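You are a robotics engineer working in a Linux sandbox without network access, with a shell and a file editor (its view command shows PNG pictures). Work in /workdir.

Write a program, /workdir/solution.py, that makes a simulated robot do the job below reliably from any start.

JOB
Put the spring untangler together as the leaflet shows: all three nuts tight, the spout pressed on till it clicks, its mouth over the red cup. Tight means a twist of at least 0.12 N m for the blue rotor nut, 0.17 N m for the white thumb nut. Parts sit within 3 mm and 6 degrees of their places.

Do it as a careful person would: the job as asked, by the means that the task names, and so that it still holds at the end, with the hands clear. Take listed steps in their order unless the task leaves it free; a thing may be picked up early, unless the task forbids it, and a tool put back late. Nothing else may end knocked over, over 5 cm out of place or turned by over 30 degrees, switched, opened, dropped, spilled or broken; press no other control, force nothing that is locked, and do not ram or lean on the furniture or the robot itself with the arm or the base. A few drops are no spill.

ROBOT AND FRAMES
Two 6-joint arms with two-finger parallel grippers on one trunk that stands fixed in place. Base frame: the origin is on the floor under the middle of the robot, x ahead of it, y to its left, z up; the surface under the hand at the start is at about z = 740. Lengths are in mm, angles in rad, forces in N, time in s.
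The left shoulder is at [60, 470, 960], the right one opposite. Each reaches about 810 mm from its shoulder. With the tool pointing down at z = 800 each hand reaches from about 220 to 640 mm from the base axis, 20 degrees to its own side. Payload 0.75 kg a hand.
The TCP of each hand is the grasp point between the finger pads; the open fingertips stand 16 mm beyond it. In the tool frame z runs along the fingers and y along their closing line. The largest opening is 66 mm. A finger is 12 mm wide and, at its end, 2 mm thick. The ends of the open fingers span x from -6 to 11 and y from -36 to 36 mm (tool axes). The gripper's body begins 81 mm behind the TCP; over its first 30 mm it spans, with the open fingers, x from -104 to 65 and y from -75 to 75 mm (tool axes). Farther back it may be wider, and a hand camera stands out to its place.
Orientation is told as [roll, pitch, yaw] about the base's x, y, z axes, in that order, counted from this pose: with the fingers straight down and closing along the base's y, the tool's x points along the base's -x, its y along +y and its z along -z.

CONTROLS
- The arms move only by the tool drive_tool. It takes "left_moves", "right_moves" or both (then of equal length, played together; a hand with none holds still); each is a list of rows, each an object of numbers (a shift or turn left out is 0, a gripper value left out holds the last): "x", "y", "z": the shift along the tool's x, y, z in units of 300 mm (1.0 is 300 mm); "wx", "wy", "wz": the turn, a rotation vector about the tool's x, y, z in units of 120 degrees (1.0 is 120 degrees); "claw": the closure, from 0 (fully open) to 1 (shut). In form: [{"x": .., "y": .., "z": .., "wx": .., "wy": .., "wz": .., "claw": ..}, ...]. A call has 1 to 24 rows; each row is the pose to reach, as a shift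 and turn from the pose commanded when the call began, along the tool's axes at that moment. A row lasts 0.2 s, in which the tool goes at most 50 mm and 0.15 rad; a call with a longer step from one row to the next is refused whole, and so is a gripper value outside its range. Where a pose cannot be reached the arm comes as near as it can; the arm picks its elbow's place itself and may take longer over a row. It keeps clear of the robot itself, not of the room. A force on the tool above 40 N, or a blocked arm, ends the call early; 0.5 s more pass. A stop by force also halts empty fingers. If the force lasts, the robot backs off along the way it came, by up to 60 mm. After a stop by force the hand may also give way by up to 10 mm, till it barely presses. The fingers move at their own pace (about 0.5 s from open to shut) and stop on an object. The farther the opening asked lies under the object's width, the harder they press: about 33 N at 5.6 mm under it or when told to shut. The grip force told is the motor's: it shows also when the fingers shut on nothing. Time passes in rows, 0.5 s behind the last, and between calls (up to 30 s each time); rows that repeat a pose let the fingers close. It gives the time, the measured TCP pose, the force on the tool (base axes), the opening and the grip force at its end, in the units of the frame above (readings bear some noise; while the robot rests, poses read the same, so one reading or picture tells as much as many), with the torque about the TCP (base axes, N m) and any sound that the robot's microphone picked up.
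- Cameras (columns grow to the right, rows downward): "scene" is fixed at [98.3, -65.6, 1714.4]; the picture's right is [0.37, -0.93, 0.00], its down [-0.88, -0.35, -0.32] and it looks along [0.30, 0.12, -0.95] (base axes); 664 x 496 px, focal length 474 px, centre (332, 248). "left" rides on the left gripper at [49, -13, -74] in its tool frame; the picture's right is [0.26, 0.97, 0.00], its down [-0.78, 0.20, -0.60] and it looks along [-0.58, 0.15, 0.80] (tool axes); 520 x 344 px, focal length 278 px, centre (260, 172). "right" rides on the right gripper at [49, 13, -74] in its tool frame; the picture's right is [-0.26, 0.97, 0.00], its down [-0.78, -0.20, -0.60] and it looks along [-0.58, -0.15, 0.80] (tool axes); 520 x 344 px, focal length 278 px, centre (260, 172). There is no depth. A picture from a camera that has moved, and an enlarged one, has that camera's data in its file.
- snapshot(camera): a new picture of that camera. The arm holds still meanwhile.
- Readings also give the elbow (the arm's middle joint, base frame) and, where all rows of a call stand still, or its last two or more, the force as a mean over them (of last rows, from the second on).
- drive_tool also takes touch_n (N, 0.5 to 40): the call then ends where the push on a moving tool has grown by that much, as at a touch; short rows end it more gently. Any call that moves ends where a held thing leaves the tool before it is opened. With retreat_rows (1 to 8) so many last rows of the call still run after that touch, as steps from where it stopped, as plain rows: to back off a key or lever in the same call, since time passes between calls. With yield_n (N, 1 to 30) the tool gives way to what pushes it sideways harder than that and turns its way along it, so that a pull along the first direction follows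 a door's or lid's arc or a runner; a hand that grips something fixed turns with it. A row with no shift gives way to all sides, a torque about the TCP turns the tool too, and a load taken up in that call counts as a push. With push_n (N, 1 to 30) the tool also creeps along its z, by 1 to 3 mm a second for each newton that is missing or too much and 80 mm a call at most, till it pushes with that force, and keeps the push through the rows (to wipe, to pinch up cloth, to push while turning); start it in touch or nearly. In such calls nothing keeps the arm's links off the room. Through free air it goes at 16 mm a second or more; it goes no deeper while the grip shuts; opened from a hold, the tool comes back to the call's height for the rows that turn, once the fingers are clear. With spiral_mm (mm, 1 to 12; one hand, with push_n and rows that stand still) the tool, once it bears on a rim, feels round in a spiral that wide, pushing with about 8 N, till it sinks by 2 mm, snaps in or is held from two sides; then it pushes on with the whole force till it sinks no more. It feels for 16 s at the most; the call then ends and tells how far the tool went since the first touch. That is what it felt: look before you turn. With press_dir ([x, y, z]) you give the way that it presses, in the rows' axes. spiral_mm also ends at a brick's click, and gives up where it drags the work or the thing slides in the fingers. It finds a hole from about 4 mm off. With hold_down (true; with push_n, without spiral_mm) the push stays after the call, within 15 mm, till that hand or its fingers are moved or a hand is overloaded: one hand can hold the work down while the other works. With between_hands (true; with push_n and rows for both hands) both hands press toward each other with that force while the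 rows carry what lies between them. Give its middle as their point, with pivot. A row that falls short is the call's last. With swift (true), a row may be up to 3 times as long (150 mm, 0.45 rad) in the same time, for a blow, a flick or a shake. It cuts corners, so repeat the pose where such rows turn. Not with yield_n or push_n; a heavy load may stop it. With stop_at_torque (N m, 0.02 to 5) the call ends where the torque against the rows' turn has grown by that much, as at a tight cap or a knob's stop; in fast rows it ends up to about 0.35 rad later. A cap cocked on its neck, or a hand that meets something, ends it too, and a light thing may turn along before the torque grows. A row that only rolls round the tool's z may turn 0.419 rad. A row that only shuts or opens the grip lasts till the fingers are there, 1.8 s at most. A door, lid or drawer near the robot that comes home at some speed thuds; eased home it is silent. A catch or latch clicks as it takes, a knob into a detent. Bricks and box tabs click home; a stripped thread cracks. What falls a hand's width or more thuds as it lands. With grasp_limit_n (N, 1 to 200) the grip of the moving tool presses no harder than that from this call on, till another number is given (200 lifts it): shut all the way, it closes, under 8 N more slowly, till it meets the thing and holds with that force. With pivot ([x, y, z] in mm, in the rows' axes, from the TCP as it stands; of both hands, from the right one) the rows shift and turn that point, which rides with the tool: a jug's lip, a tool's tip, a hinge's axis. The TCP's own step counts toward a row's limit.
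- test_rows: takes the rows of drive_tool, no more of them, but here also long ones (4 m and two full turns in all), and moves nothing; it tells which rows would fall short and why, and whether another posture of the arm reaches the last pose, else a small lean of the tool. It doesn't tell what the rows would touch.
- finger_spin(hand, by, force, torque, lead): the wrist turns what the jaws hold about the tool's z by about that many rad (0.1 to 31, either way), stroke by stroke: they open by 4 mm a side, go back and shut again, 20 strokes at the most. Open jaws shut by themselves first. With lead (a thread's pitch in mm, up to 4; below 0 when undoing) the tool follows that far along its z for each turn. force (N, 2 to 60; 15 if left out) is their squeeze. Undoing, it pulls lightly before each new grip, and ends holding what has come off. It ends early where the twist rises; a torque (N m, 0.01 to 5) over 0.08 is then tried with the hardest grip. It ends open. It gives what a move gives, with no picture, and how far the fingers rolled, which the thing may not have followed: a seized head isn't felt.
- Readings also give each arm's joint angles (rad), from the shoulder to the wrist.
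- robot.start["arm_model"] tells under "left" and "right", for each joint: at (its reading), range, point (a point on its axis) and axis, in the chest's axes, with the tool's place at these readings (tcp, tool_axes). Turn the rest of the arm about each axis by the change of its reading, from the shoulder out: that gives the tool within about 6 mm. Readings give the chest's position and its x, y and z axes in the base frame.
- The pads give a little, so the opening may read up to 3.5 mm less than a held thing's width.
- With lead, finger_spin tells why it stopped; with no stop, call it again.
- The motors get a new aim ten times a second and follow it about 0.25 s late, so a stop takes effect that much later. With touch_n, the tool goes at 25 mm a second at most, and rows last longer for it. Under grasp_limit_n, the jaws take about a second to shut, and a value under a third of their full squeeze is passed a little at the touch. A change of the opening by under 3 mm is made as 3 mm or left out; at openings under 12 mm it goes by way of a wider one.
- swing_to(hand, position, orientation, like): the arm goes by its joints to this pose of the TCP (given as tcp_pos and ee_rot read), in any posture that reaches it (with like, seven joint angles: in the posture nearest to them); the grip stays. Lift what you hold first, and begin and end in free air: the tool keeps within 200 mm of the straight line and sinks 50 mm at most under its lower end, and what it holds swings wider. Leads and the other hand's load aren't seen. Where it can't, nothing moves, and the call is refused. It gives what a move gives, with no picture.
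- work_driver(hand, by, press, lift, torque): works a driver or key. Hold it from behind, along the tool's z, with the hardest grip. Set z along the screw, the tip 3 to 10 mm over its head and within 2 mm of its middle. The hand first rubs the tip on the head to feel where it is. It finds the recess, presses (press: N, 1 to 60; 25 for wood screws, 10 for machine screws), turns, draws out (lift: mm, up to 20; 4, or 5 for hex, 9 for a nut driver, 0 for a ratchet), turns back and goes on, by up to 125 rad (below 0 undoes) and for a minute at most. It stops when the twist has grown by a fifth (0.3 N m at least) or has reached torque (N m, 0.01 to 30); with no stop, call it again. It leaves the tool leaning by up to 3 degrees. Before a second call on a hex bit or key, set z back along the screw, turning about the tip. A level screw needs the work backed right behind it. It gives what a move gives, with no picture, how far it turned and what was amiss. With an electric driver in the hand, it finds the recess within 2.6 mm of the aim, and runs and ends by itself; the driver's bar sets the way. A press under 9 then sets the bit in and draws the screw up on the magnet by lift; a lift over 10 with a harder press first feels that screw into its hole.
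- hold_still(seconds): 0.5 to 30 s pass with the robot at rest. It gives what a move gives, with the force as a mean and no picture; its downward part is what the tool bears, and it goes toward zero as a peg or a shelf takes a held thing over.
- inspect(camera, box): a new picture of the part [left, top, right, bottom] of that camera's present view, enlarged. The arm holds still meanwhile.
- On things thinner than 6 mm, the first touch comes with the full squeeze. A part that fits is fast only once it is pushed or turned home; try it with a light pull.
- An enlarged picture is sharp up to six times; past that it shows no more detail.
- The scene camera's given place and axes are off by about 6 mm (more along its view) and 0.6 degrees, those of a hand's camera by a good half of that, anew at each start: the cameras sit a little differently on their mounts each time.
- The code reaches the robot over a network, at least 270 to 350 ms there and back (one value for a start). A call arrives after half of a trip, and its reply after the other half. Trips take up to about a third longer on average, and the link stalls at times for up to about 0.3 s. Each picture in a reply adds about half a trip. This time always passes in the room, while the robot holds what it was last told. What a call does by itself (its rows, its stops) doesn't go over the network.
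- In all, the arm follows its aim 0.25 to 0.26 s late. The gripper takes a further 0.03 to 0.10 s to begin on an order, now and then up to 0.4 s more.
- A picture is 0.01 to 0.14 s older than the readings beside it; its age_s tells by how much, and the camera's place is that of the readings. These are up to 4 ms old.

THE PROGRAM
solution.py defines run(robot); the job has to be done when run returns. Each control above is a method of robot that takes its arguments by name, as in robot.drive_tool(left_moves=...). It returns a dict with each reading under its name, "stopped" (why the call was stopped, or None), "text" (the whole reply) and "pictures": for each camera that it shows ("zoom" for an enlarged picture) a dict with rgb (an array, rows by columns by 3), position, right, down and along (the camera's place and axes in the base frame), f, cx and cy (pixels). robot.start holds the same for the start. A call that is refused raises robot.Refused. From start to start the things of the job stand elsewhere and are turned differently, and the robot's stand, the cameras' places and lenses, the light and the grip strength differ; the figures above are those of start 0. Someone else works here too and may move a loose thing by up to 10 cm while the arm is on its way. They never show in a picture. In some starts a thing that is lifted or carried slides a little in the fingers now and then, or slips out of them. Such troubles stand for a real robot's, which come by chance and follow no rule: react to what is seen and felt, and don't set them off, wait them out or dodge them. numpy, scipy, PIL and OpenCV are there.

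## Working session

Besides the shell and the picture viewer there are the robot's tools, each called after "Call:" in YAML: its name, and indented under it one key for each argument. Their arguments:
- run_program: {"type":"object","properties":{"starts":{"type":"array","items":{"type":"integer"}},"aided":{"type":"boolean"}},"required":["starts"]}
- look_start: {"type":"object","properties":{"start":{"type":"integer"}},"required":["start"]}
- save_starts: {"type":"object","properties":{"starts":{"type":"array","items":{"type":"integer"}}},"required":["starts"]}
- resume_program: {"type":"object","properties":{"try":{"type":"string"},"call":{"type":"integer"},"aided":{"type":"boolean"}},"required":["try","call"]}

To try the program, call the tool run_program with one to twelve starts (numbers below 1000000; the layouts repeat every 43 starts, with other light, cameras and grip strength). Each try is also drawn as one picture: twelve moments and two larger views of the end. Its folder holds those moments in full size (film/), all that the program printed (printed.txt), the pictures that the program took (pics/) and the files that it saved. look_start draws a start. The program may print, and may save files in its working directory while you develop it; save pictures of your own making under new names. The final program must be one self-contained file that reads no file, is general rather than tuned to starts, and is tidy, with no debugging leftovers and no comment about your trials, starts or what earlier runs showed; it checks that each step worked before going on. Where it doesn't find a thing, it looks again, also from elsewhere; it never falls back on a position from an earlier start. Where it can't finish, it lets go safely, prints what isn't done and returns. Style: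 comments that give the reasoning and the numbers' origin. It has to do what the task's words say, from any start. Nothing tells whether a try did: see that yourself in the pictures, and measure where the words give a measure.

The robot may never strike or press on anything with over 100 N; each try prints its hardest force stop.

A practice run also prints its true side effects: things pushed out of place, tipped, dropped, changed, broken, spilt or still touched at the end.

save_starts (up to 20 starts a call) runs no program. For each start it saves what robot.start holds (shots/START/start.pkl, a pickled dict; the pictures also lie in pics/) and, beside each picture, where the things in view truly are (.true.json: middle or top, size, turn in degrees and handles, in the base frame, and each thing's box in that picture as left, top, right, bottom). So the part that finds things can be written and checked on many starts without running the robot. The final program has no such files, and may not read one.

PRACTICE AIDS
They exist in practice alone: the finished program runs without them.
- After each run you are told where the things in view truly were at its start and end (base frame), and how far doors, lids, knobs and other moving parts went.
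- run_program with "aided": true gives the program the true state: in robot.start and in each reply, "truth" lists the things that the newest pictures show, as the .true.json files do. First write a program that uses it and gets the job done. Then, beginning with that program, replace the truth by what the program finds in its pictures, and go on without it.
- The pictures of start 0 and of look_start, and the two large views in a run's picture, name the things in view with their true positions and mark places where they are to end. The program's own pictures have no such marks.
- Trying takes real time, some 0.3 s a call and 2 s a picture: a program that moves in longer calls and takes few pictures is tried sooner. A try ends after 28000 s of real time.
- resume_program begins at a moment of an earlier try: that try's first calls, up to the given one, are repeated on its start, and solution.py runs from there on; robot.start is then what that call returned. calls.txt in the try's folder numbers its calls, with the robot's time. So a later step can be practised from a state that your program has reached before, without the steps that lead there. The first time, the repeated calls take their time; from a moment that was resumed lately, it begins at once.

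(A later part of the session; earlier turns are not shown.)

```bash
cd /workdir; cat src/30_vision.py
```

```text
# -------------------------------------------------------------------------------------- vision

# Colours are told in log(R/G), log(B/G) and log brightness. The table's green, the commonest colour
# of any view, gives each camera's cast: neutral grey lies this far from it.
GREY_FROM_GREEN = np.array([0.24, 0.17, 0.0])
# Hue (degrees), its half width and the least strength of each paint in that plane.
PAINTS = {"orange": (-52, 16, 0.62), "red": (-8, 18, 0.5), "yellow": (-83, 12, 0.85),
          "blue": (139, 28, 0.35), "green": (-143, 20, 0.17), "wood": (-55, 18, 0.3)}
WAYS = 8                                              # edge directions that are told apart


def ramp(v, low, high):
    return np.clip((v - low) / (high - low), 0, 1)


def log_colour(rgb):
    v = np.log(cv2.GaussianBlur(rgb.astype(np.float32), (0, 0), 0.9) + 6)
    return np.dstack([v[..., 0] - v[..., 1], v[..., 2] - v[..., 1], v.mean(2)])


def green_in(rgb):
    """The table's log colour in a wide view, whatever the camera's cast: the colour that is common
    there while the grey that goes with it, of leaflets and robot, is common too."""
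    v, step = log_colour(rgb).reshape(-1, 3), 0.02
    counts = np.histogram2d(*v[v[:, 2] > 3.5, :2].T, 100, [(-1, 1)] * 2)[0]
    counts = ndimage.gaussian_filter(counts, 1.5)
    both = counts * ndimage.shift(counts, -GREY_FROM_GREEN[:2] / step, order=1)
    hue = (np.array(np.unravel_index(both.argmax(), both.shape)) + 0.5) * step - 1
    return np.r_[hue, 4.5]


def table_colour(rgb, usual):
    """The table's log colour in this picture and the share of the picture that it fills."""
    v = log_colour(rgb)
    green = (v[..., :2] < usual[:2] + 0.11).all(-1) & (v[..., 2] > 3.5)
    return (np.median(v[green], axis=0), green.mean()) if green.any() else (usual, 0.0)


class Picture:
    def __init__(self, data, green, camera=None):
        self.rgb, self.f, self.green, self.camera = data["rgb"], float(data["f"]), green, camera
        self.q = self.opening = None                  # of the arm that carries the camera
        self.centre = np.array([data["cx"], data["cy"]]) - 0.5
        self.size = np.array(self.rgb.shape[1::-1])
        axes = np.array([data["right"], data["down"], data["along"]]).T
        self.told = pose(data["position"], Rotation.from_matrix(axes).as_matrix())
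        self.pose = self.told                         # replaced by the calibrated pose
        self.blinds = []                              # (shape, pose in the camera's frame)
        self.cache = {}
        self.grain = float(np.median(np.linalg.norm(self.soft[2:] - self.soft[:-2], axis=2))) / 2

    @property
    def soft(self):
        """The picture smoothed; the square root evens out the grain between light and dark."""
        if "soft" not in self.cache:
            smooth = cv2.GaussianBlur(self.rgb.astype(np.float32), (0, 0), 0.9)
            self.cache["soft"] = np.sqrt(smooth + 4)
        return self.cache["soft"]

    def pixels(self, in_camera):
        return self.centre + self.f * in_camera[..., :2] / np.maximum(in_camera[..., 2:], 1.0)

    def project(self, points):
        return self.pixels(apply(inv(self.pose), points))

    def inside(self, uv, margin=3):
        return ((uv >= margin) & (uv <= self.size - 1 - margin)).all(-1)

    def read(self, image, points):
        """What an image of this picture's size holds where these points show; 0 out of view."""
        seen = apply(inv(self.pose), points)
        uv, values = self.pixels(seen), np.zeros(len(points), image.dtype)
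        ok = (seen[:, 2] > 20) & self.inside(uv, 0)
        values[ok] = image[tuple(uv[ok].round().astype(int).T[::-1])]
        return values

    def colour(self, name):
        """How well each pixel matches a colour, 0 to 1."""
        if "hue" not in self.cache:
            v = log_colour(self.rgb) - (self.green + GREY_FROM_GREEN).astype(np.float32)
            self.cache["hue"] = (np.arctan2(v[..., 1], v[..., 0]) / DEG,
                                 np.hypot(v[..., 0], v[..., 1]), v[..., 2])
        if name not in self.cache:
            hue, strength, light = self.cache["hue"]

            def near(middle, width):
                return ramp(abs((hue - middle + 180) % 360 - 180), 1.4 * width, 0.8 * width)
            if name in PAINTS:
                middle, width, least = PAINTS[name]
                match = near(middle, width) * ramp(strength, 0.6 * least, 1.1 * least)
            elif name == "glass":                     # the drum turns the green behind it bluish
                match = near(172, 22) * ramp(strength, 0.07, 0.13) * ramp(strength, 0.45, 0.3)
            else:
                low, high = {"grey": (-0.5, -0.2), "white": (-0.1, 0.3), "dark": (-0.1, -0.4)}[name]
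                match = ramp(strength, 0.2, 0.11) * ramp(light, low, high)
            self.cache[name] = match.astype(np.float32)
        return self.cache[name]

    def evidence(self, blur, colours):
        """Maps of edge strength for each direction, then of the colours, at half size."""
        if "ways" not in self.cache:
            gx, gy = (cv2.Sobel(self.soft, -1, *d, ksize=5) / 128 for d in ((1, 0), (0, 1)))
            xx, xy, yy = ((a * b).sum(2) for a, b in ((gx, gx), (gx, gy), (gy, gy)))
            xx, xy, yy = (cv2.GaussianBlur(m, (0, 0), 1.0) for m in (xx, xy, yy))
            scale = xx + yy + (0.03 + 1.5 * self.grain) ** 2
            angles = np.arange(WAYS) * 2 * PI / WAYS
            self.cache["ways"] = [np.maximum(((xx - yy) * c + 2 * xy * s) / scale, 0) ** 2
                                  for c, s in np.float32([np.cos(angles), np.sin(angles)]).T]
        key = (blur, tuple(colours))
        if key not in self.cache:
            def smooth(m, sigma):
                half = cv2.resize(m.astype(np.float32), None, fx=0.5, fy=0.5,
                                  interpolation=cv2.INTER_AREA)
                return cv2.GaussianBlur(half, (0, 0), max(sigma / 2, 0.3))
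            # Busy backgrounds such as the leaflet have edges everywhere: only the excess counts.
            busy = smooth(np.mean(self.cache["ways"], axis=0), 10)
            maps = [(smooth(m, blur) - busy) * (1 + blur / 4) for m in self.cache["ways"]]
            maps += [smooth(self.colour(name), blur / 2) - 0.3 for name in colours]
            self.cache[key] = np.pad(np.array(maps), ((0, 0), (1, 1), (1, 1)))
        return self.cache[key]

    def look_up(self, maps, layer, uv):
        u = np.clip(uv[..., 0] * 0.5 + 1.25, 0, maps.shape[2] - 1).astype(np.int32)
        v = np.clip(uv[..., 1] * 0.5 + 1.25, 0, maps.shape[1] - 1).astype(np.int32)
        return maps[layer, v, u]

    def crossings(self, uv, normal, reach):
        """Edge strength along each normal, out to `reach` pixels either way."""
        steps = np.arange(-reach - 1, reach + 2)[None, :, None]
        along, total = np.c_[-normal[:, 1], normal[:, 0]], 0
        for side in (-3, -1.5, 0, 1.5, 3):
            at = (uv[:, None] + steps * normal[:, None] + side * along[:, None]).astype(np.float32)
            total = total + cv2.remap(self.soft, at[..., 0], at[..., 1], cv2.INTER_CUBIC,
                                      borderMode=cv2.BORDER_REPLICATE)
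        return np.linalg.norm(total[:, 2:] - total[:, :-2], axis=2) / 10


class Sight:
    """What one picture should show of a body: a list of (shape, pose on the body)."""

    def __init__(self, picture, body, T, others=()):
        self.picture = picture
        self.to_camera = inv(picture.pose) @ T
        eye = inv(self.to_camera)[:3, 3]
        solids = [(s, inv(A), -0.3) for s, A in body]
        solids += [(s, inv(A) @ T, 1.0) for s, A in others]
        solids += [(s, inv(A) @ self.to_camera, 1.5) for s, A in picture.blinds]

        def shown(P, own=True):
            in_camera = apply(self.to_camera, P)
            ok = (in_camera[:, 2] > 15) & picture.inside(picture.pixels(in_camera))
            for shape, A, grow in solids[0 if own else len(body):]:
                ok[ok] = ~shape.hides(apply(A, P[ok]), apply(A, eye), grow)
            return ok
        edges = [(s.edges(apply(inv(A), eye)), A) for s, A in body]
        P = np.vstack([apply(A, p) for (p, _), A in edges])
        tangents = np.vstack([t @ A[:3, :3].T for (_, t), A in edges])
        ok = shown(P)
        self.points, self.in_camera = P[ok], apply(self.to_camera, P[ok])
        self.uv = picture.pixels(self.in_camera)
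        t = picture.pixels(apply(self.to_camera, P[ok] + 0.05 * tangents[ok])) - self.uv
        self.normal = np.c_[t[:, 1], -t[:, 0]] / (np.linalg.norm(t, axis=1, keepdims=True) + 1e-12)
        spots = np.vstack([apply(A, s.spots) for s, A in body])
        facing = np.vstack([s.spot_normals @ A[:3, :3].T for s, A in body])
        any_side = ~facing.any(1)
        ok = np.where(any_side, shown(spots, own=False), shown(spots + 0.5 * facing)
                      & ((facing * (eye - spots)).sum(1) > 0.15 * norm(eye)))
        self.spots = spots[ok]
        self.colours = [c for c, k in zip(sum((s.colours for s, _ in body), []), ok) if k]

    def outward(self):
        """The edges' normals, turned to point away from the middle of what shows."""
        middle = (self.uv.min(0) + self.uv.max(0)) / 2
        return self.normal * np.sign(((self.uv - middle) * self.normal).sum(1, keepdims=True))

    def slopes(self):
        """Pixels that each edge point moves along its normal for a six-vector of the body."""
        c, n = self.in_camera, self.normal
        g = np.c_[n / c[:, 2:], -(n * c[:, :2]).sum(1) / c[:, 2] ** 2] @ self.to_camera[:3, :3]
        return self.picture.f * np.c_[g, np.cross(self.points, g)]

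    def offsets(self, sigma):
        """Distance to the likeliest edge along each normal, and a weight (0 where none shows)."""
        reach = int(2.5 * sigma + 2)
        E = self.picture.crossings(self.uv, self.normal, reach)
        steps, middle = np.arange(1 - reach, reach), E[:, 1:-1]
        floor = 0.015 + 1.2 * self.picture.grain
        peak = (middle >= E[:, :-2]) & (middle > E[:, 2:]) & (middle > floor)
        merit = peak * np.sqrt(np.minimum(middle, 0.5)) * np.exp(-0.5 * (steps / sigma) ** 2)
        i, j = np.arange(len(E)), merit.argmax(1)
        a, b, c = E[i, j], E[i, j + 1], E[i, j + 2]
        found = merit.max(1) > 0
        between = np.where(found, 0.5 * (a - c) / np.minimum(a - 2 * b + c, -1e-9), 0)
        return steps[j] + between, found * ramp(b, 0.5 * floor, 0.15 + 2 * floor)

    def merit(self, R, p, blur):
        """Evidence for the body moved by each of the turns R and shifts p."""
        names = sorted(set(self.colours))
        skip = max(1, len(self.points) // 220)
        n = self.normal[::skip]
        layer = np.r_[np.round(np.arctan2(n[:, 1], n[:, 0]) / PI * WAYS) % WAYS,
                      [WAYS + names.index(c) for c in self.colours]].astype(int)
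        weight = np.r_[np.full(len(n), 1 / max(len(n), 1)),
                       np.full(len(self.spots), 0.6 / max(len(self.spots), 8))]
        P = np.vstack([self.points[::skip], self.spots]).astype(np.float32)
        C = self.to_camera
        moved = P @ (C[:3, :3] @ R).transpose(0, 2, 1).astype(np.float32)
        moved += apply(C, p)[:, None].astype(np.float32)
        maps = self.picture.evidence(blur, names)
        return self.picture.look_up(maps, layer, self.picture.pixels(moved)) @ weight

    def paint_match(self):
        """The share of the colours that show: as they are, and if a shadow may turn white grey."""
        if not len(self.spots):
            return 0.0, 0.0
        uv = self.picture.pixels(apply(self.to_camera, self.spots)).round().astype(int)
        return [np.mean([self.picture.colour(shade.get(c, c))[v, u] for c, (u, v)
                         in zip(self.colours, uv)]) for shade in ({}, {"white": "grey"})]


class Fit:
    """A fitted pose. `edges` is the share of its edges found, `paint` that of its colours, and
    `all_round` the share of edges found on the side that does worst."""

    def __init__(self, T, information=np.zeros((6, 6)), edges=0.0, paints=(0.0, 0.0), count=0,
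                 all_round=0.0):
        self.T, self.information = T, information
        self.edges, self.count, self.all_round = edges, count, all_round
        self.paint, self.paint_in_shade = paints
        self.merit = edges + 0.4 * self.paint


def settle(pictures, body, T, prior, cov, others=(), sigmas=(3, 2, 1.5, 1.2, 1)):
    """Robust least squares on the edges nearest to where the pose T puts them."""
    stiff = np.linalg.inv(cov)
    for sigma in sigmas:
        sights = [s for s in (Sight(p, body, T, others) for p in pictures) if len(s.points)]
        if not sights:
            return Fit(T)
        d, w = (np.concatenate(v) for v in zip(*(s.offsets(sigma) for s in sights)))
        J, x, off = np.vstack([s.slopes() for s in sights]), np.zeros(6), gap(T, prior)
        for _ in range(4):
            # Neighbouring points err together, so each counts as good to about 1.5 px only.
            weight = 0.45 * w / (1 + ((d - J @ x) / (0.6 * sigma)) ** 2)
            information = J.T @ (weight[:, None] * J)
            x = np.linalg.solve(information + stiff, J.T @ (weight * d) + stiff @ off)
        T = T @ nudge(x)
    found = np.exp(-0.5 * ((d - J @ x) / 0.9) ** 2) * np.minimum(2 * w, 1)
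    angles = np.arange(WAYS) * 2 * PI / WAYS
    outward = np.vstack([s.outward() for s in sights])
    ways = (outward @ [np.cos(angles), np.sin(angles)]).clip(0) ** 3
    all_round = ((found @ ways + 1) / (ways.sum(0) + 2)).min()     # a hidden side counts as half
    return Fit(T, information, float(found.mean()), np.mean([s.paint_match() for s in sights], 0),
               len(d), all_round)


def fit(pictures, body, prior, cov, others=(), rivals=3):
    """The body's pose near `prior`: a population search on blurred evidence, then `settle`."""
    sights = [s for s in (Sight(p, body, prior, others) for p in pictures) if len(s.points) > 8]
    if not sights:
        return Fit(prior)
    root = np.linalg.cholesky(cov)
    moves = np.vstack([s.slopes() for s in sights]) @ root
    # Steps are scaled so that each direction moves the edges by about the present blur.
    power, axes = np.linalg.eigh(moves.T @ moves / len(moves))
    reach = np.sqrt(power.clip(1e-9))
    rng = np.random.default_rng(0)
    z = np.vstack([np.zeros(6), 1.3 * rng.normal(size=(min(int(60 * reach[-1]) + 200, 2500), 6))])
    for blur in [b for b in (12, 6, 3) if b < reach[-1]] + [1.5]:
        for size in (1.0, 0.6, 0.35):
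            x = z @ root.T
            merit = sum(s.merit(turn(x[:, 3:]), x[:, :3], blur) for s in sights) / len(sights)
            z = z[np.argsort(0.003 * (z * z).sum(1) - merit)]
            best = []                                 # unlike leaders, so that rivals stay alive
            for candidate in z[:200]:
                if len(best) < 12 and all(norm((candidate - b) @ axes * reach) > size * blur
                                          for b in best):
                    best.append(candidate)
            best = np.array(best)
            step = np.minimum(size * blur / reach, 0.6) * rng.normal(size=(420, 6))
            parents = (len(best) * rng.random(420) ** 2).astype(int)
            z = np.vstack([best, best[parents] + step @ axes.T])
    starts = [prior @ nudge(root @ b) for b in best[:1]]
    starts += [prior @ nudge(root @ b) for b in best[1:]
               if norm((b - best[0]) @ axes * reach) > 2][:rivals - 1]
    rough = [settle(pictures, body, T, prior, cov, others, (2.5, 1.5)) for T in starts]
    return settle(pictures, body, max(rough, key=lambda f: f.merit).T, prior, cov, others,
                  (1.5, 1.2, 1))


def tempered(name, found, prior, cov, eye):
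    """One picture tells distance only by apparent size, and an edge may show 0.3 mm off. So along
    the line of sight the prior gets back some of the say that the fit has taken from it."""
    ray = apply(inv(found.T), eye) - middle_of(name, np.eye(4))
    noise = spread(0.1, 0.1)
    noise[:3, :3] += np.outer(ray, ray) * (0.6 / np.ptp(skin(name)[:, :2], axis=0).min()) ** 2
    stiff, kept = np.linalg.inv(cov), np.linalg.inv(np.eye(6) + found.information @ noise)
    return found.T @ nudge(np.linalg.solve(kept @ found.information + stiff,
                                           (np.eye(6) - kept) @ stiff @ gap(found.T, prior)))


def scan(picture, name, body, cell, taken=()):
    """(merit, rest, pose) of the likeliest ways in which a thing rests with its middle in this
    cell, and not where the points `taken` stand."""
    middle, radius = cell.mean(0), size_of(name)
    scale, blur = picture.f / norm(middle - picture.pose[:3, 3]), 1.2 + 0.08 * radius
    spots = np.mgrid[cell[0, 0]:cell[-1, 0]:1.4 * blur, cell[0, 1]:cell[-1, 1]:1.4 * blur,
                     middle[2]:middle[2] + 0.5].reshape(3, -1).T
    if len(taken):
        spots = spots[cKDTree(taken[:, :2]).query(spots[:, :2])[0] > 0.4 * radius]
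    uv = picture.project(spots + UP * skin(name)[:, 2].mean() * (name != "spout"))
    spots, uv = spots[picture.inside(uv)], uv[picture.inside(uv)].astype(int)
    if name != "drum":                                # its colour depends on what is behind it
        colour = picture.colour(colour_of(name))
        near, far = (cv2.blur(colour, (int(k * radius * scale) + 1,) * 2)[uv[:, 1], uv[:, 0]]
                     for k in (1.4, 5))
        spots = spots[(near > 0.12) & ((far < 0.55) | (radius > 30))]     # else it is the leaflet
    found = []
    for number, rest in enumerate(RESTS[name] if len(spots) else []):
        still = name not in SAME and abs(rest[2, 2]) > 0.99
        for yaw in np.arange(0, 1 if still else 90 if name == "rotor" else 360, 10) * DEG:
            T = flat(*spots.mean(0)[:2], yaw, middle[2]) @ rest
            sight, shifts = Sight(picture, body, T), (spots - spots.mean(0))
            if len(sight.points) > 8:
                merit = sight.merit(np.eye(3)[None].repeat(len(spots), 0), shifts @ T[:3, :3],
                                    round(blur * scale, 0) + 0.5)
                for _ in range(2):
                    k = merit.argmax()
                    found.append((merit[k], number, pose(shifts[k]) @ T))
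                    merit[np.linalg.norm(spots - spots[k], axis=1) < radius] = -np.inf
    return found


def spill(picture, name, T, beside):
    """The share of a thing's colour just outside its outline: high on a patch that is too big.
    The points `beside` are those of other things, which may have that colour too."""
    def mm_from(mask):
        pixels = cv2.distanceTransform(mask, cv2.DIST_L2, 3).clip(0, 1e4)
        return pixels * norm((T - picture.pose)[:3, 3]) / picture.f
    uv, theirs = (picture.project(P).astype(np.int32) for P in (apply(T, skin(name)), beside))
    outside, free = np.ones((2, *picture.rgb.shape[:2]), np.uint8)
    cv2.fillConvexPoly(outside, cv2.convexHull(uv), 0)
    free[tuple(theirs[picture.inside(theirs)].T[::-1])] = 0
    ring = (abs(mm_from(outside) - 4.5) < 2.5) & (mm_from(free) > 2.5)
    return float(picture.colour(colour_of(name))[ring].mean()) if ring.any() else 0.0


def alone(name):
    return [(SHAPES[name], np.eye(4))]


def seen_from(camera, T, shift, degrees):
    """What a camera's pose error means as an error of the body at T."""
    A = adjoint(inv(T) @ camera)
    return A @ spread(shift, degrees) @ A.T
```

```bash
cd /workdir; cat dev/debug.py; ls dev; ls runs/054_start299 | head -30
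```

```text
# ============================================================ development only
import pickle, time, os, sys, traceback
np.set_printoptions(suppress=True, linewidth=200, precision=2)
NAMES = {'untangler base': 'base', 'orange rotor': 'rotor', 'clear drum': 'drum', 'black drum lid': 'lid', 'red catch cup': 'cup',
         'yellow funnel': 'funnel', 'blue rotor nut': 'blue nut', 'white thumb nut': 'white nut', 'grey outlet spout': 'spout', 'peg board': 'board'}
DBG = dict(n=0, truth=[], fits=0, t=0, trace=open('trace.txt', 'w'), t0=time.time(), rec=[])
def tilt_of(T): return np.arccos(np.clip(T[2, 2], -1, 1))
def tr(*a): print('[%d]' % DBG['n'], *a, file=DBG['trace'], flush=True)
def log(*a):
    tr('#', *a); line = '[%d t%.0f] ' % (DBG['n'], DBG['t']) + ' '.join(map(str, a)); open('log.txt', 'a').write(line + '\n')
    if str(a[0]).startswith(('END', 'Traceback')): print(line, flush=True)
_call = Rig.call
def call(self, name, **k):
    r = _call(self, name, **k); DBG['n'] += 1; DBG['t'] = r.get('t', DBG['t'])
    if r.get('truth'): DBG['truth'] = r['truth']
    if DBG.get('deaf'): self.clicked = False
    if DBG.get('raw'): open('raw.txt', 'a').write('[%d] %s\n%s\n' % (DBG['n'], [k for k in r if not k.startswith(('left', 'right'))], r['text']))
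    for h, a in self.arms.items():
        if h + '_moves' in k or k.get('hand') == h:
            T = a.tool(); tr(name[:5], h[0], len(k.get(h + '_moves', [])), T[:3, 3].round(1), 'F', a.force, 'M', a.torque, 'o', a.opening, r.get(h + '_finger_force'),
                             {x: y for x, y in k.items() if 'moves' not in x} or '', r['stopped'] or '')
    head = r['text'].split('\nt:')[0] if not r['text'].startswith('t:') else ''
    extra = [l for l in r['text'].split('\n') if not l.startswith(('t:', 'left', 'right', 'chest', 'truth', 'taken')) and 'times;' not in l and l.strip()]
    if extra and name not in ('snapshot', 'inspect'): tr('   TEXT', ' | '.join(extra)[:600])
    return r
Rig.call = call
_fit = fit
def fit(pictures, body, prior, cov, others=(), **k):
    t0 = time.time(); f = _fit(pictures, body, prior, cov, others, **k); p = pictures[0]
    name = next((n for n, s in SHAPES.items() if s is body[0][0]), 'fingers')
    if DBG.get('quiet'): return f
    g = gap(prior, f.T); DBG['fits'] += 1
    tr('   fit', name, p.camera, 'f%d' % p.f, 'e%.2f p%.2f a%.2f n%d' % (f.edges, f.paint, f.all_round, f.count), g[:3], g[3:] / DEG, f.T[:3, 3], '%.1fs' % (time.time() - t0))
    im = p.rgb.copy()
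    for u in Sight(p, body, f.T, others).uv.round().astype(int): im[u[1], u[0]] = (255, 0, 255)
    os.makedirs('fits', exist_ok=True); cv2.imwrite('fits/%04d_%s.jpg' % (DBG['n'], name.replace(' ', '')), im[..., ::-1], [1, 92])
    if DBG.get('keep') and name not in ('fingers',):
        import copy; q = copy.copy(p); q.cache = {}; nm = {id(s): n for n, s in SHAPES.items()}
        q = dict(q.__dict__); q['blinds'] = [(nm.get(id(s), p.opening), A) for s, A in p.blinds]
        DBG['rec'].append((DBG['n'], name, q, [(nm[id(s)], A) for s, A in body], f.T, prior, cov, [(nm[id(s)], A) for s, A in others]))
    return f
def true_pose(t):
    name = NAMES[t['name']]; R = rz(t['yaw'] * DEG)
    if name == 'base': return pose(np.array([*t['centre'][:2], 740]) - R @ [34, 0, 0], R)
    return pose((*t['centre'][:2], t['foot_top_z'][0]), R)
def show_truth(job, *names):
    ts = [t for t in DBG['truth'] if t['name'] in NAMES]; b = [t for t in ts if NAMES[t['name']] == 'base']
    for t in ts:
        if NAMES[t['name']] in names and b: log('   TRUE', NAMES[t['name']], apply(inv(true_pose(b[0])), t['centre']).round(1), 'tilt', t['tilt'], 'z', np.array(t['foot_top_z']) - 740, 'yaw', t['yaw'] - b[0]['yaw'])
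def stub_survey(job):
    for arm in job.arms.values(): arm.follow(np.linspace(arm.q, arm.joints(PARKED[arm.hand]), 8)[1:])
    p = job.rig.snapshot('scene'); truth = [t for t in DBG['truth'] if t['name'] in NAMES]; job.clutter.carve(p)
    job.base.T = true_pose([t for t in truth if NAMES[t['name']] == 'base'][0]); B0 = job.base.T
    z = job.rig.close_up('scene', apply(B0, skin('base')[::50]), 20)
    f = fit([z], alone('base'), B0, seen_from(z.told, B0, 6, .6) + spread(1, 1)); job.clutter.explain(apply(B0, skin('base')))
    wide = job.calibrate([(z, inv(z.pose) @ f.T, f.information)]); job.rig.place(p); job.clutter = Clutter()
    for w in [p] + wide: job.clutter.carve(w); w.cache.clear()
    E = job.base.T @ inv(B0)
    for t in truth:
        if NAMES[t['name']] in ('base', 'spout'): continue
        part = next(q for q in job.parts + [job.board] if q.name == NAMES[t['name']] and q.T is None); part.T = levelled(part.name, E @ true_pose(t))
    for q, T in job.things(): job.clutter.explain(apply(T, skin(q.name)))
def draw_map(job, name):
    im = np.zeros((620, 1120, 3), np.uint8); P = job.room().points; P = P[np.argsort(P[:, 2])]
    u, v = (520 - P[:, 1]).astype(int).clip(0, 1117), (760 - P[:, 0]).astype(int).clip(0, 617)
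    c = cv2.applyColorMap(((P[:, 2] - 740).clip(0, 255)).astype(np.uint8)[:, None], cv2.COLORMAP_TURBO)[:, 0]
    for a, b in product((0, 1, 2), repeat=2): im[v + a, u + b] = c
    E = job.clutter.xy[abs(job.clutter.inland()) < 2.6]; im[(760 - E[:, 0]).astype(int).clip(0, 617), (520 - E[:, 1]).astype(int).clip(0, 1117)] = 255
    cv2.imwrite(name, im)
def finish():
    if DBG['rec']: pickle.dump(DBG['rec'], open('fits.pkl', 'wb'))
class _P(pickle.Pickler):
    def persistent_id(self, o):
        if o is DBG.get('robot'): return ('robot',)
        if isinstance(o, type) and globals().get(o.__name__) is o and o.__module__ == Job.__module__: return ('g', o.__name__)
        if isinstance(o, Shape): return next((('shape', n) for n, s in SHAPES.items() if s is o), None)
        if isinstance(o, Hold): return next((('hold', n, i) for n, hs in HOLDS.items() for i, h in enumerate(hs) if h is o), None)
class _U(pickle.Unpickler):
    def persistent_load(self, k):
        return DBG['robot'] if k[0] == 'robot' else globals()[k[1]] if k[0] == 'g' else SHAPES[k[1]] if k[0] == 'shape' else HOLDS[k[1]][min(k[2], len(HOLDS[k[1]]) - 1)]
def checkpoint(job):
    DBG['robot'] = job.rig.robot
    for p in list(job.rig.lenses.values()) + list(getattr(job, 'views', [])): p.cache.clear()
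    _P(open('state_%d.pkl' % DBG['n'], 'wb')).dump(job)
def restore(robot, run, n):
    DBG['robot'] = robot; DBG['n'] = n
    job = _U(open('/workdir/runs/%s/state_%d.pkl' % (run, n), 'rb')).load(); job.__dict__.setdefault('shunned', []); job.__dict__.setdefault('failed_grips', []); [p.__dict__.setdefault('missed', False) for p in job.parts]; return job
DBG['homes'] = []
_home, _play = Arm.home_in, Arm.play
def play(self, aims, *a, **k):
    q, aim = self.q.copy(), self.aim.copy(); r = _play(self, aims, *a, **k)
    if DBG.get('homing') is not None: DBG['homing'].append((q, aim, self.aim.copy(), self.q.copy()))
    return r
def home_in(self, T, *a, **k):
    DBG['homing'] = []; ok = _home(self, T, *a, **k)
    DBG['homes'].append((DBG['n'], self.hand, self.joints(T, self.q), ok, a, k, DBG['homing'])); tr('   home', ok, len(DBG['homing'])); DBG['homing'] = None
    pickle.dump(DBG['homes'], open('homes.pkl', 'wb')); return ok
Arm.play, Arm.home_in = play, home_in
DBG['moves'] = []
_follow = Arm.follow
def follow(self, path, *a, **k):
    q0, aim0 = self.q.copy(), self.aim.copy(); r = _follow(self, path, *a, **k)
    DBG['moves'].append((DBG['n'], self.hand, q0, aim0, np.array(path), self.aim.copy(), self.q.copy(), r['stopped'], sys._getframe(1).f_code.co_name, sys._getframe(3).f_code.co_name))
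    pickle.dump(DBG['moves'], open('moves.pkl', 'wb')); return r
Arm.follow = follow
all.sh
an1.py
an2.py
an3.py
an4.py
an5.py
an6.py
base0.py
cal1.pkl
cal1.py
cal2.py
cal3.pkl
cal3.py
cal4.py
casts.py
casts2.py
cfg.py
debug.py
ed.py
err1.pkl
err4.pkl
err8.pkl
exp1.py
exp2.py
exp3.py
exp4.py
exp5.py
exp6.py
fake.py
fing0.py
fing1.py
fit0.py
full.py
geo1.pkl
geo1.py
geo2.pkl
geo2.py
geo3.py
lag.py
lag1.py
lay
lg.sh
lib.py
load10.py
old_70_job.py
replay.py
resurvey.py
roof.py
rs.sh
sh.py
sim.py
st.py
swivel.py
t1.py
t2.py
t3.py
t4.py
t5.py
tr.sh
why.py
calls.txt
film
film.png
fits
homes.pkl
log.txt
map.png
moves.pkl
pics
printed.txt
solution.py
state_0.pkl
state_142.pkl
state_201.pkl
state_248.pkl
state_373.pkl
state_405.pkl
state_89.pkl
trace.txt
```

```bash
cd /workdir; cat dev/full.py; sed -n 1,140p src/20_shapes.py
```

```text
def check_truth(job):
    """Compares the believed poses of the loose parts with the truth."""
    ts = [t for t in DBG['truth'] if t['name'] in NAMES]
    b = [t for t in ts if NAMES[t['name']] == 'base']
    if not b or job.base.T is None: return
    E = job.base.T @ inv(true_pose(b[0])); out = []
    for p in job.loose() + [job.board] * (job.board.T is not None):
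        c = [apply(E, t['centre']) for t in ts if NAMES[t['name']] == p.name]
        if c: out.append('%s %.0f/%.0f' % (p.name, min(norm(x - middle_of(p.name, p.T)) for x in c), tilt_of(p.T) / DEG))
    log('   off/tilt:', ', '.join(out))
def go_on(job, first, last=99):
    steps = job.steps(); k = first
    try:
        while k < min(len(steps), last):
            job.next_step = k; checkpoint(job); log('STEP', k, steps[k][0])
            if not job.persist(steps[k][1]): break
            if k == 1: draw_map(job, 'map.png'); check_truth(job)
            k += 1
        if k == last: job.next_step = k; checkpoint(job); log('STEP', k, '(saved)')
        job.leave()
    except Exception:
        log(traceback.format_exc()[-1500:])
    log('END at step', k, 'of', len(steps)); finish()
def run(robot):
    cfg = eval(open('/workdir/dev/cfg.py').read())
    for n, drops in cfg.get('drops', {}).items():
        if cfg.get('resume') or norm(np.subtract(pickle.load(open('/workdir/shots/%d/start.pkl' % n, 'rb'))['left_tcp_pos'], robot.start['left_tcp_pos'])) < 0.5: DBG['drops'] = dict(drops)
    DBG.update(cfg.get('dbg', {}))
    if cfg.get('resume'):
        job = restore(robot, *cfg['resume']); go_on(job, job.next_step, cfg.get('last', 99))
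    else: go_on(Job(robot), 0, cfg.get('last', 99))
_put_on = Fitter.put_on
def put_on(self, part, arm):
    if part.name in DBG.get('drops', {}):
        T = self.carried(part, self.grip_of(arm), self.base.T @ part.place, self.room(), part.turns, part.hover)
        at = self.base.T[:3, :3] @ DBG['drops'].pop(part.name)
        self.travel(arm, pose(at * (1, 1, 0)) @ raised(T, part.hover) @ inv(arm.holding[1]))
        self.slide(arm, pose(at) @ raised(T, part.hover) @ inv(arm.holding[1]))
        log('  TEST DROP', part.name); arm.open_to(part.hold.opening, grasp_limit_n=200); self.feel_held(arm, True)
    _put_on(self, part, arm)
Fitter.put_on = put_on
_press = Fitter.press_home
def press_home(self, part, arm):
    if DBG.pop('nopress', 0) and not self.rig.clicked:
        arm.relax(); fast = self.is_fast(arm); log('  TEST fast', fast)
        if not fast: raise Trouble('TEST loose')
    _press(self, part, arm)
Fitter.press_home = press_home


# -------------------------------------------------------------------------------------- shapes

class Shape:
    """A rigid thing: the edges that a picture shows of it, coloured spots, and its solid."""

    def __init__(self):
        self.points, self.tangents = np.zeros((0, 3)), np.zeros((0, 3))
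        self.spots, self.spot_normals, self.colours = np.zeros((0, 3)), np.zeros((0, 3)), []
        self.limbs, self.pipes = [], []               # outlines that depend on the viewpoint
        self.cones, self.blocks, self.balls = [], [], []
        self.underside = None                         # a Shape of edges that show from below only

    def edge(self, points, tangents):
        self.points = np.vstack([self.points, points])
        self.tangents = np.vstack([self.tangents, tangents])

    def circle(self, x, y, z, r, first=0.0, last=2 * PI, step=2.0):
        n = max(int(r * (last - first) / step), int(2.5 * (last - first)))
        a = first + (np.arange(n) + 0.5) / n * (last - first)
        self.edge(np.c_[x + r * np.cos(a), y + r * np.sin(a), z + 0 * a],
                  np.c_[-np.sin(a), np.cos(a), 0 * a])

    def line(self, a, b, step=2.5):
        a, b = np.array(a, float), np.array(b, float)
        n = max(2, int(norm(b - a) / step))
        t = (np.arange(n)[:, None] + 1) / (n + 1)
        self.edge(a + t * (b - a), np.tile(unit(b - a), (n, 1)))

    def cone(self, x, y, z0, z1, r0, r1=None, outline=True, solid=True):
        cone = (x, y, z0, z1, r0, r0 if r1 is None else r1)
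        if outline:
            self.limbs.append(cone)
        if solid:
            self.cones.append(cone)

    def hull(self, corners):
        hull = ConvexHull(corners)
        planes = np.unique(hull.equations.round(5), axis=0)
        self.blocks.append((planes[:, :3], -planes[:, 3], hull.points[hull.simplices]))

    def block(self, low, high):
        self.hull(list(product(*zip(low, high))))

    def paint(self, colour, spots, normals=UP):
        spots = np.array(spots, float)
        self.spots = np.vstack([self.spots, spots])
        self.spot_normals = np.vstack([self.spot_normals, np.broadcast_to(normals, spots.shape)])
        self.colours += [colour] * len(spots)

    def paint_ring(self, colour, x, y, z, r, n, facing=(0, 1)):
        """Spots on a circle; `facing` is their normal's outward and upward part."""
        a = (np.arange(n) + 0.5) * 2 * PI / n
        out = np.c_[np.cos(a), np.sin(a), 0 * a]
        self.paint(colour, [x, y, z] + r * out, facing[0] * out + facing[1] * UP)

    def bottom(self, colour, *radii):
        """A flat underside with circles of these radii on it."""
        self.underside = Shape()
        for r in radii:
            self.underside.circle(0, 0, 0, r, step=min(0.2 * r, 2))
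        self.paint_ring(colour, 0, 0, 0, 0.8 * max(radii), 10, (0, -1))

    def edges(self, eye):
        """Edge points and their tangents as seen from `eye`, hidden ones included."""
        shapes = [self, self.underside] if self.underside and eye[2] < 0 else [self]
        P, T = [s.points for s in shapes], [s.tangents for s in shapes]
        for x, y, z0, z1, r0, r1 in self.limbs:
            e = eye - [x, y, z0]
            cosine = (r0 + (r1 - r0) / (z1 - z0) * e[2]) / max(np.hypot(e[0], e[1]), 1e-6)
            if abs(cosine) > 0.95:
                continue
            n = max(2, int(np.hypot(z1 - z0, r1 - r0) / 2.5))
            t = (np.arange(n)[:, None] + 1) / (n + 1)
            for side in (1, -1):
                a = np.arctan2(e[1], e[0]) + side * np.arccos(cosine)
                out = np.array([np.cos(a), np.sin(a), 0])
                low, high = [x, y, z0] + r0 * out, [x, y, z1] + r1 * out
                P.append(low + t * (high - low))
                T.append(np.tile(unit(high - low), (n, 1)))
        for middle, along, r in self.pipes:
            v = eye - middle
            v -= along * (v * along).sum(1, keepdims=True)
            d = np.maximum(np.linalg.norm(v, axis=1, keepdims=True), r)
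            for side in (1, -1):
                P.append(middle + r / d * (r / d * v
                                           + side * np.sqrt(1 - (r / d) ** 2) * np.cross(along, v)))
                T.append(along)
        return np.vstack(P), np.vstack(T)

    def hides(self, P, eye, grow=-0.3):
        """Which of the points the solid, grown by `grow`, covers as seen from `eye`."""
        D = eye - P
        hidden = np.zeros(len(P), bool)
        for normals, limits, _ in self.blocks:
            room, rate = limits + grow - P @ normals.T, D @ normals.T
            t = room / np.where(abs(rate) < 1e-9, 1e-9, rate)
            hidden |= (np.where(rate <= -1e-9, t, 0).max(1).clip(0)
                       < np.where(rate > -1e-9, t, 1).min(1).clip(None, 1))
        for centre, r in self.balls:
            t = (((centre - P) * D).sum(1) / (D * D).sum(1)).clip(0, 1)
            hidden |= np.linalg.norm(centre - P - t[:, None] * D, axis=1) < r + grow
        rise = np.where(abs(D[:, 2]) < 1e-9, 1e-9, D[:, 2])
        for x, y, z0, z1, r0, r1 in self.cones:
            a, b = (z0 - grow - P[:, 2]) / rise, (z1 + grow - P[:, 2]) / rise
            low, high = np.minimum(a, b).clip(0), np.maximum(a, b).clip(None, 1)
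            slope = (r1 - r0) / (z1 - z0)
            r, dr, off = r0 + grow + slope * (P[:, 2] - z0), slope * rise, P[:, :2] - [x, y]
            A = (D[:, :2] ** 2).sum(1) - dr * dr
            B, C = (off * D[:, :2]).sum(1) - r * dr, (off * off).sum(1) - r * r
            nearest = np.clip(-B / np.maximum(A, 1e-9), low, np.maximum(low, high))
            hidden |= (low < high) & (np.min([A * t * t + 2 * B * t + C
                                              for t in (low, nearest, high)], axis=0) < 0)
        return hidden

    def skin(self, step=3.0):
        """Points all over the solid's surface, for keeping clear of it."""
        out = []
        for x, y, z0, z1, r0, r1 in self.cones or self.limbs:
            rings = [(z0 + t * (z1 - z0), r0 + t * (r1 - r0))
                     for t in np.linspace(0, 1, int((z1 - z0) / step) + 2)]
            if self.cones:
                rings += [(z1, r) for r in np.arange(0, r1, step)]
            for z, r in rings:
                a = np.linspace(0, 2 * PI, int(2 * PI * r / step) + 4)
                out.append(np.c_[x + r * np.cos(a), y + r * np.sin(a), z + 0 * a])
        for a, b, c in (triangle for *_, triangles in self.blocks for triangle in triangles):
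            for t in np.linspace(0, 1, int(max(norm(b - a), norm(c - a)) / step) + 2):
                out.append(np.linspace(a + t * (b - a), a + t * (c - a),
                                       int(t * norm(c - b) / step) + 2))
        ways = np.array([unit(v) for v in np.mgrid[-1:2, -1:2, -1:2].reshape(3, -1).T if v.any()])
        out = np.vstack(out + [centre + r * ways for centre, r in self.balls])
        return out[np.unique((out / (0.7 * step)).round(), axis=0, return_index=True)[1]]


# All sizes below were measured by fitting these same edges to close-ups from many sides. A part's
# origin is the middle of its underside, and z points up as it sits in the finished untangler.
RING_TOP, DISC_TOP, COLLAR_TOP, SHAFT_TIP, ROD_TIP = 72.0, 76.2, 80.2, 109.6, 166.0
ROD_Y, DISH_X, DISH_FLOOR, DISH_TOP = 52.0, 92.0, 72.0, 78.0
```

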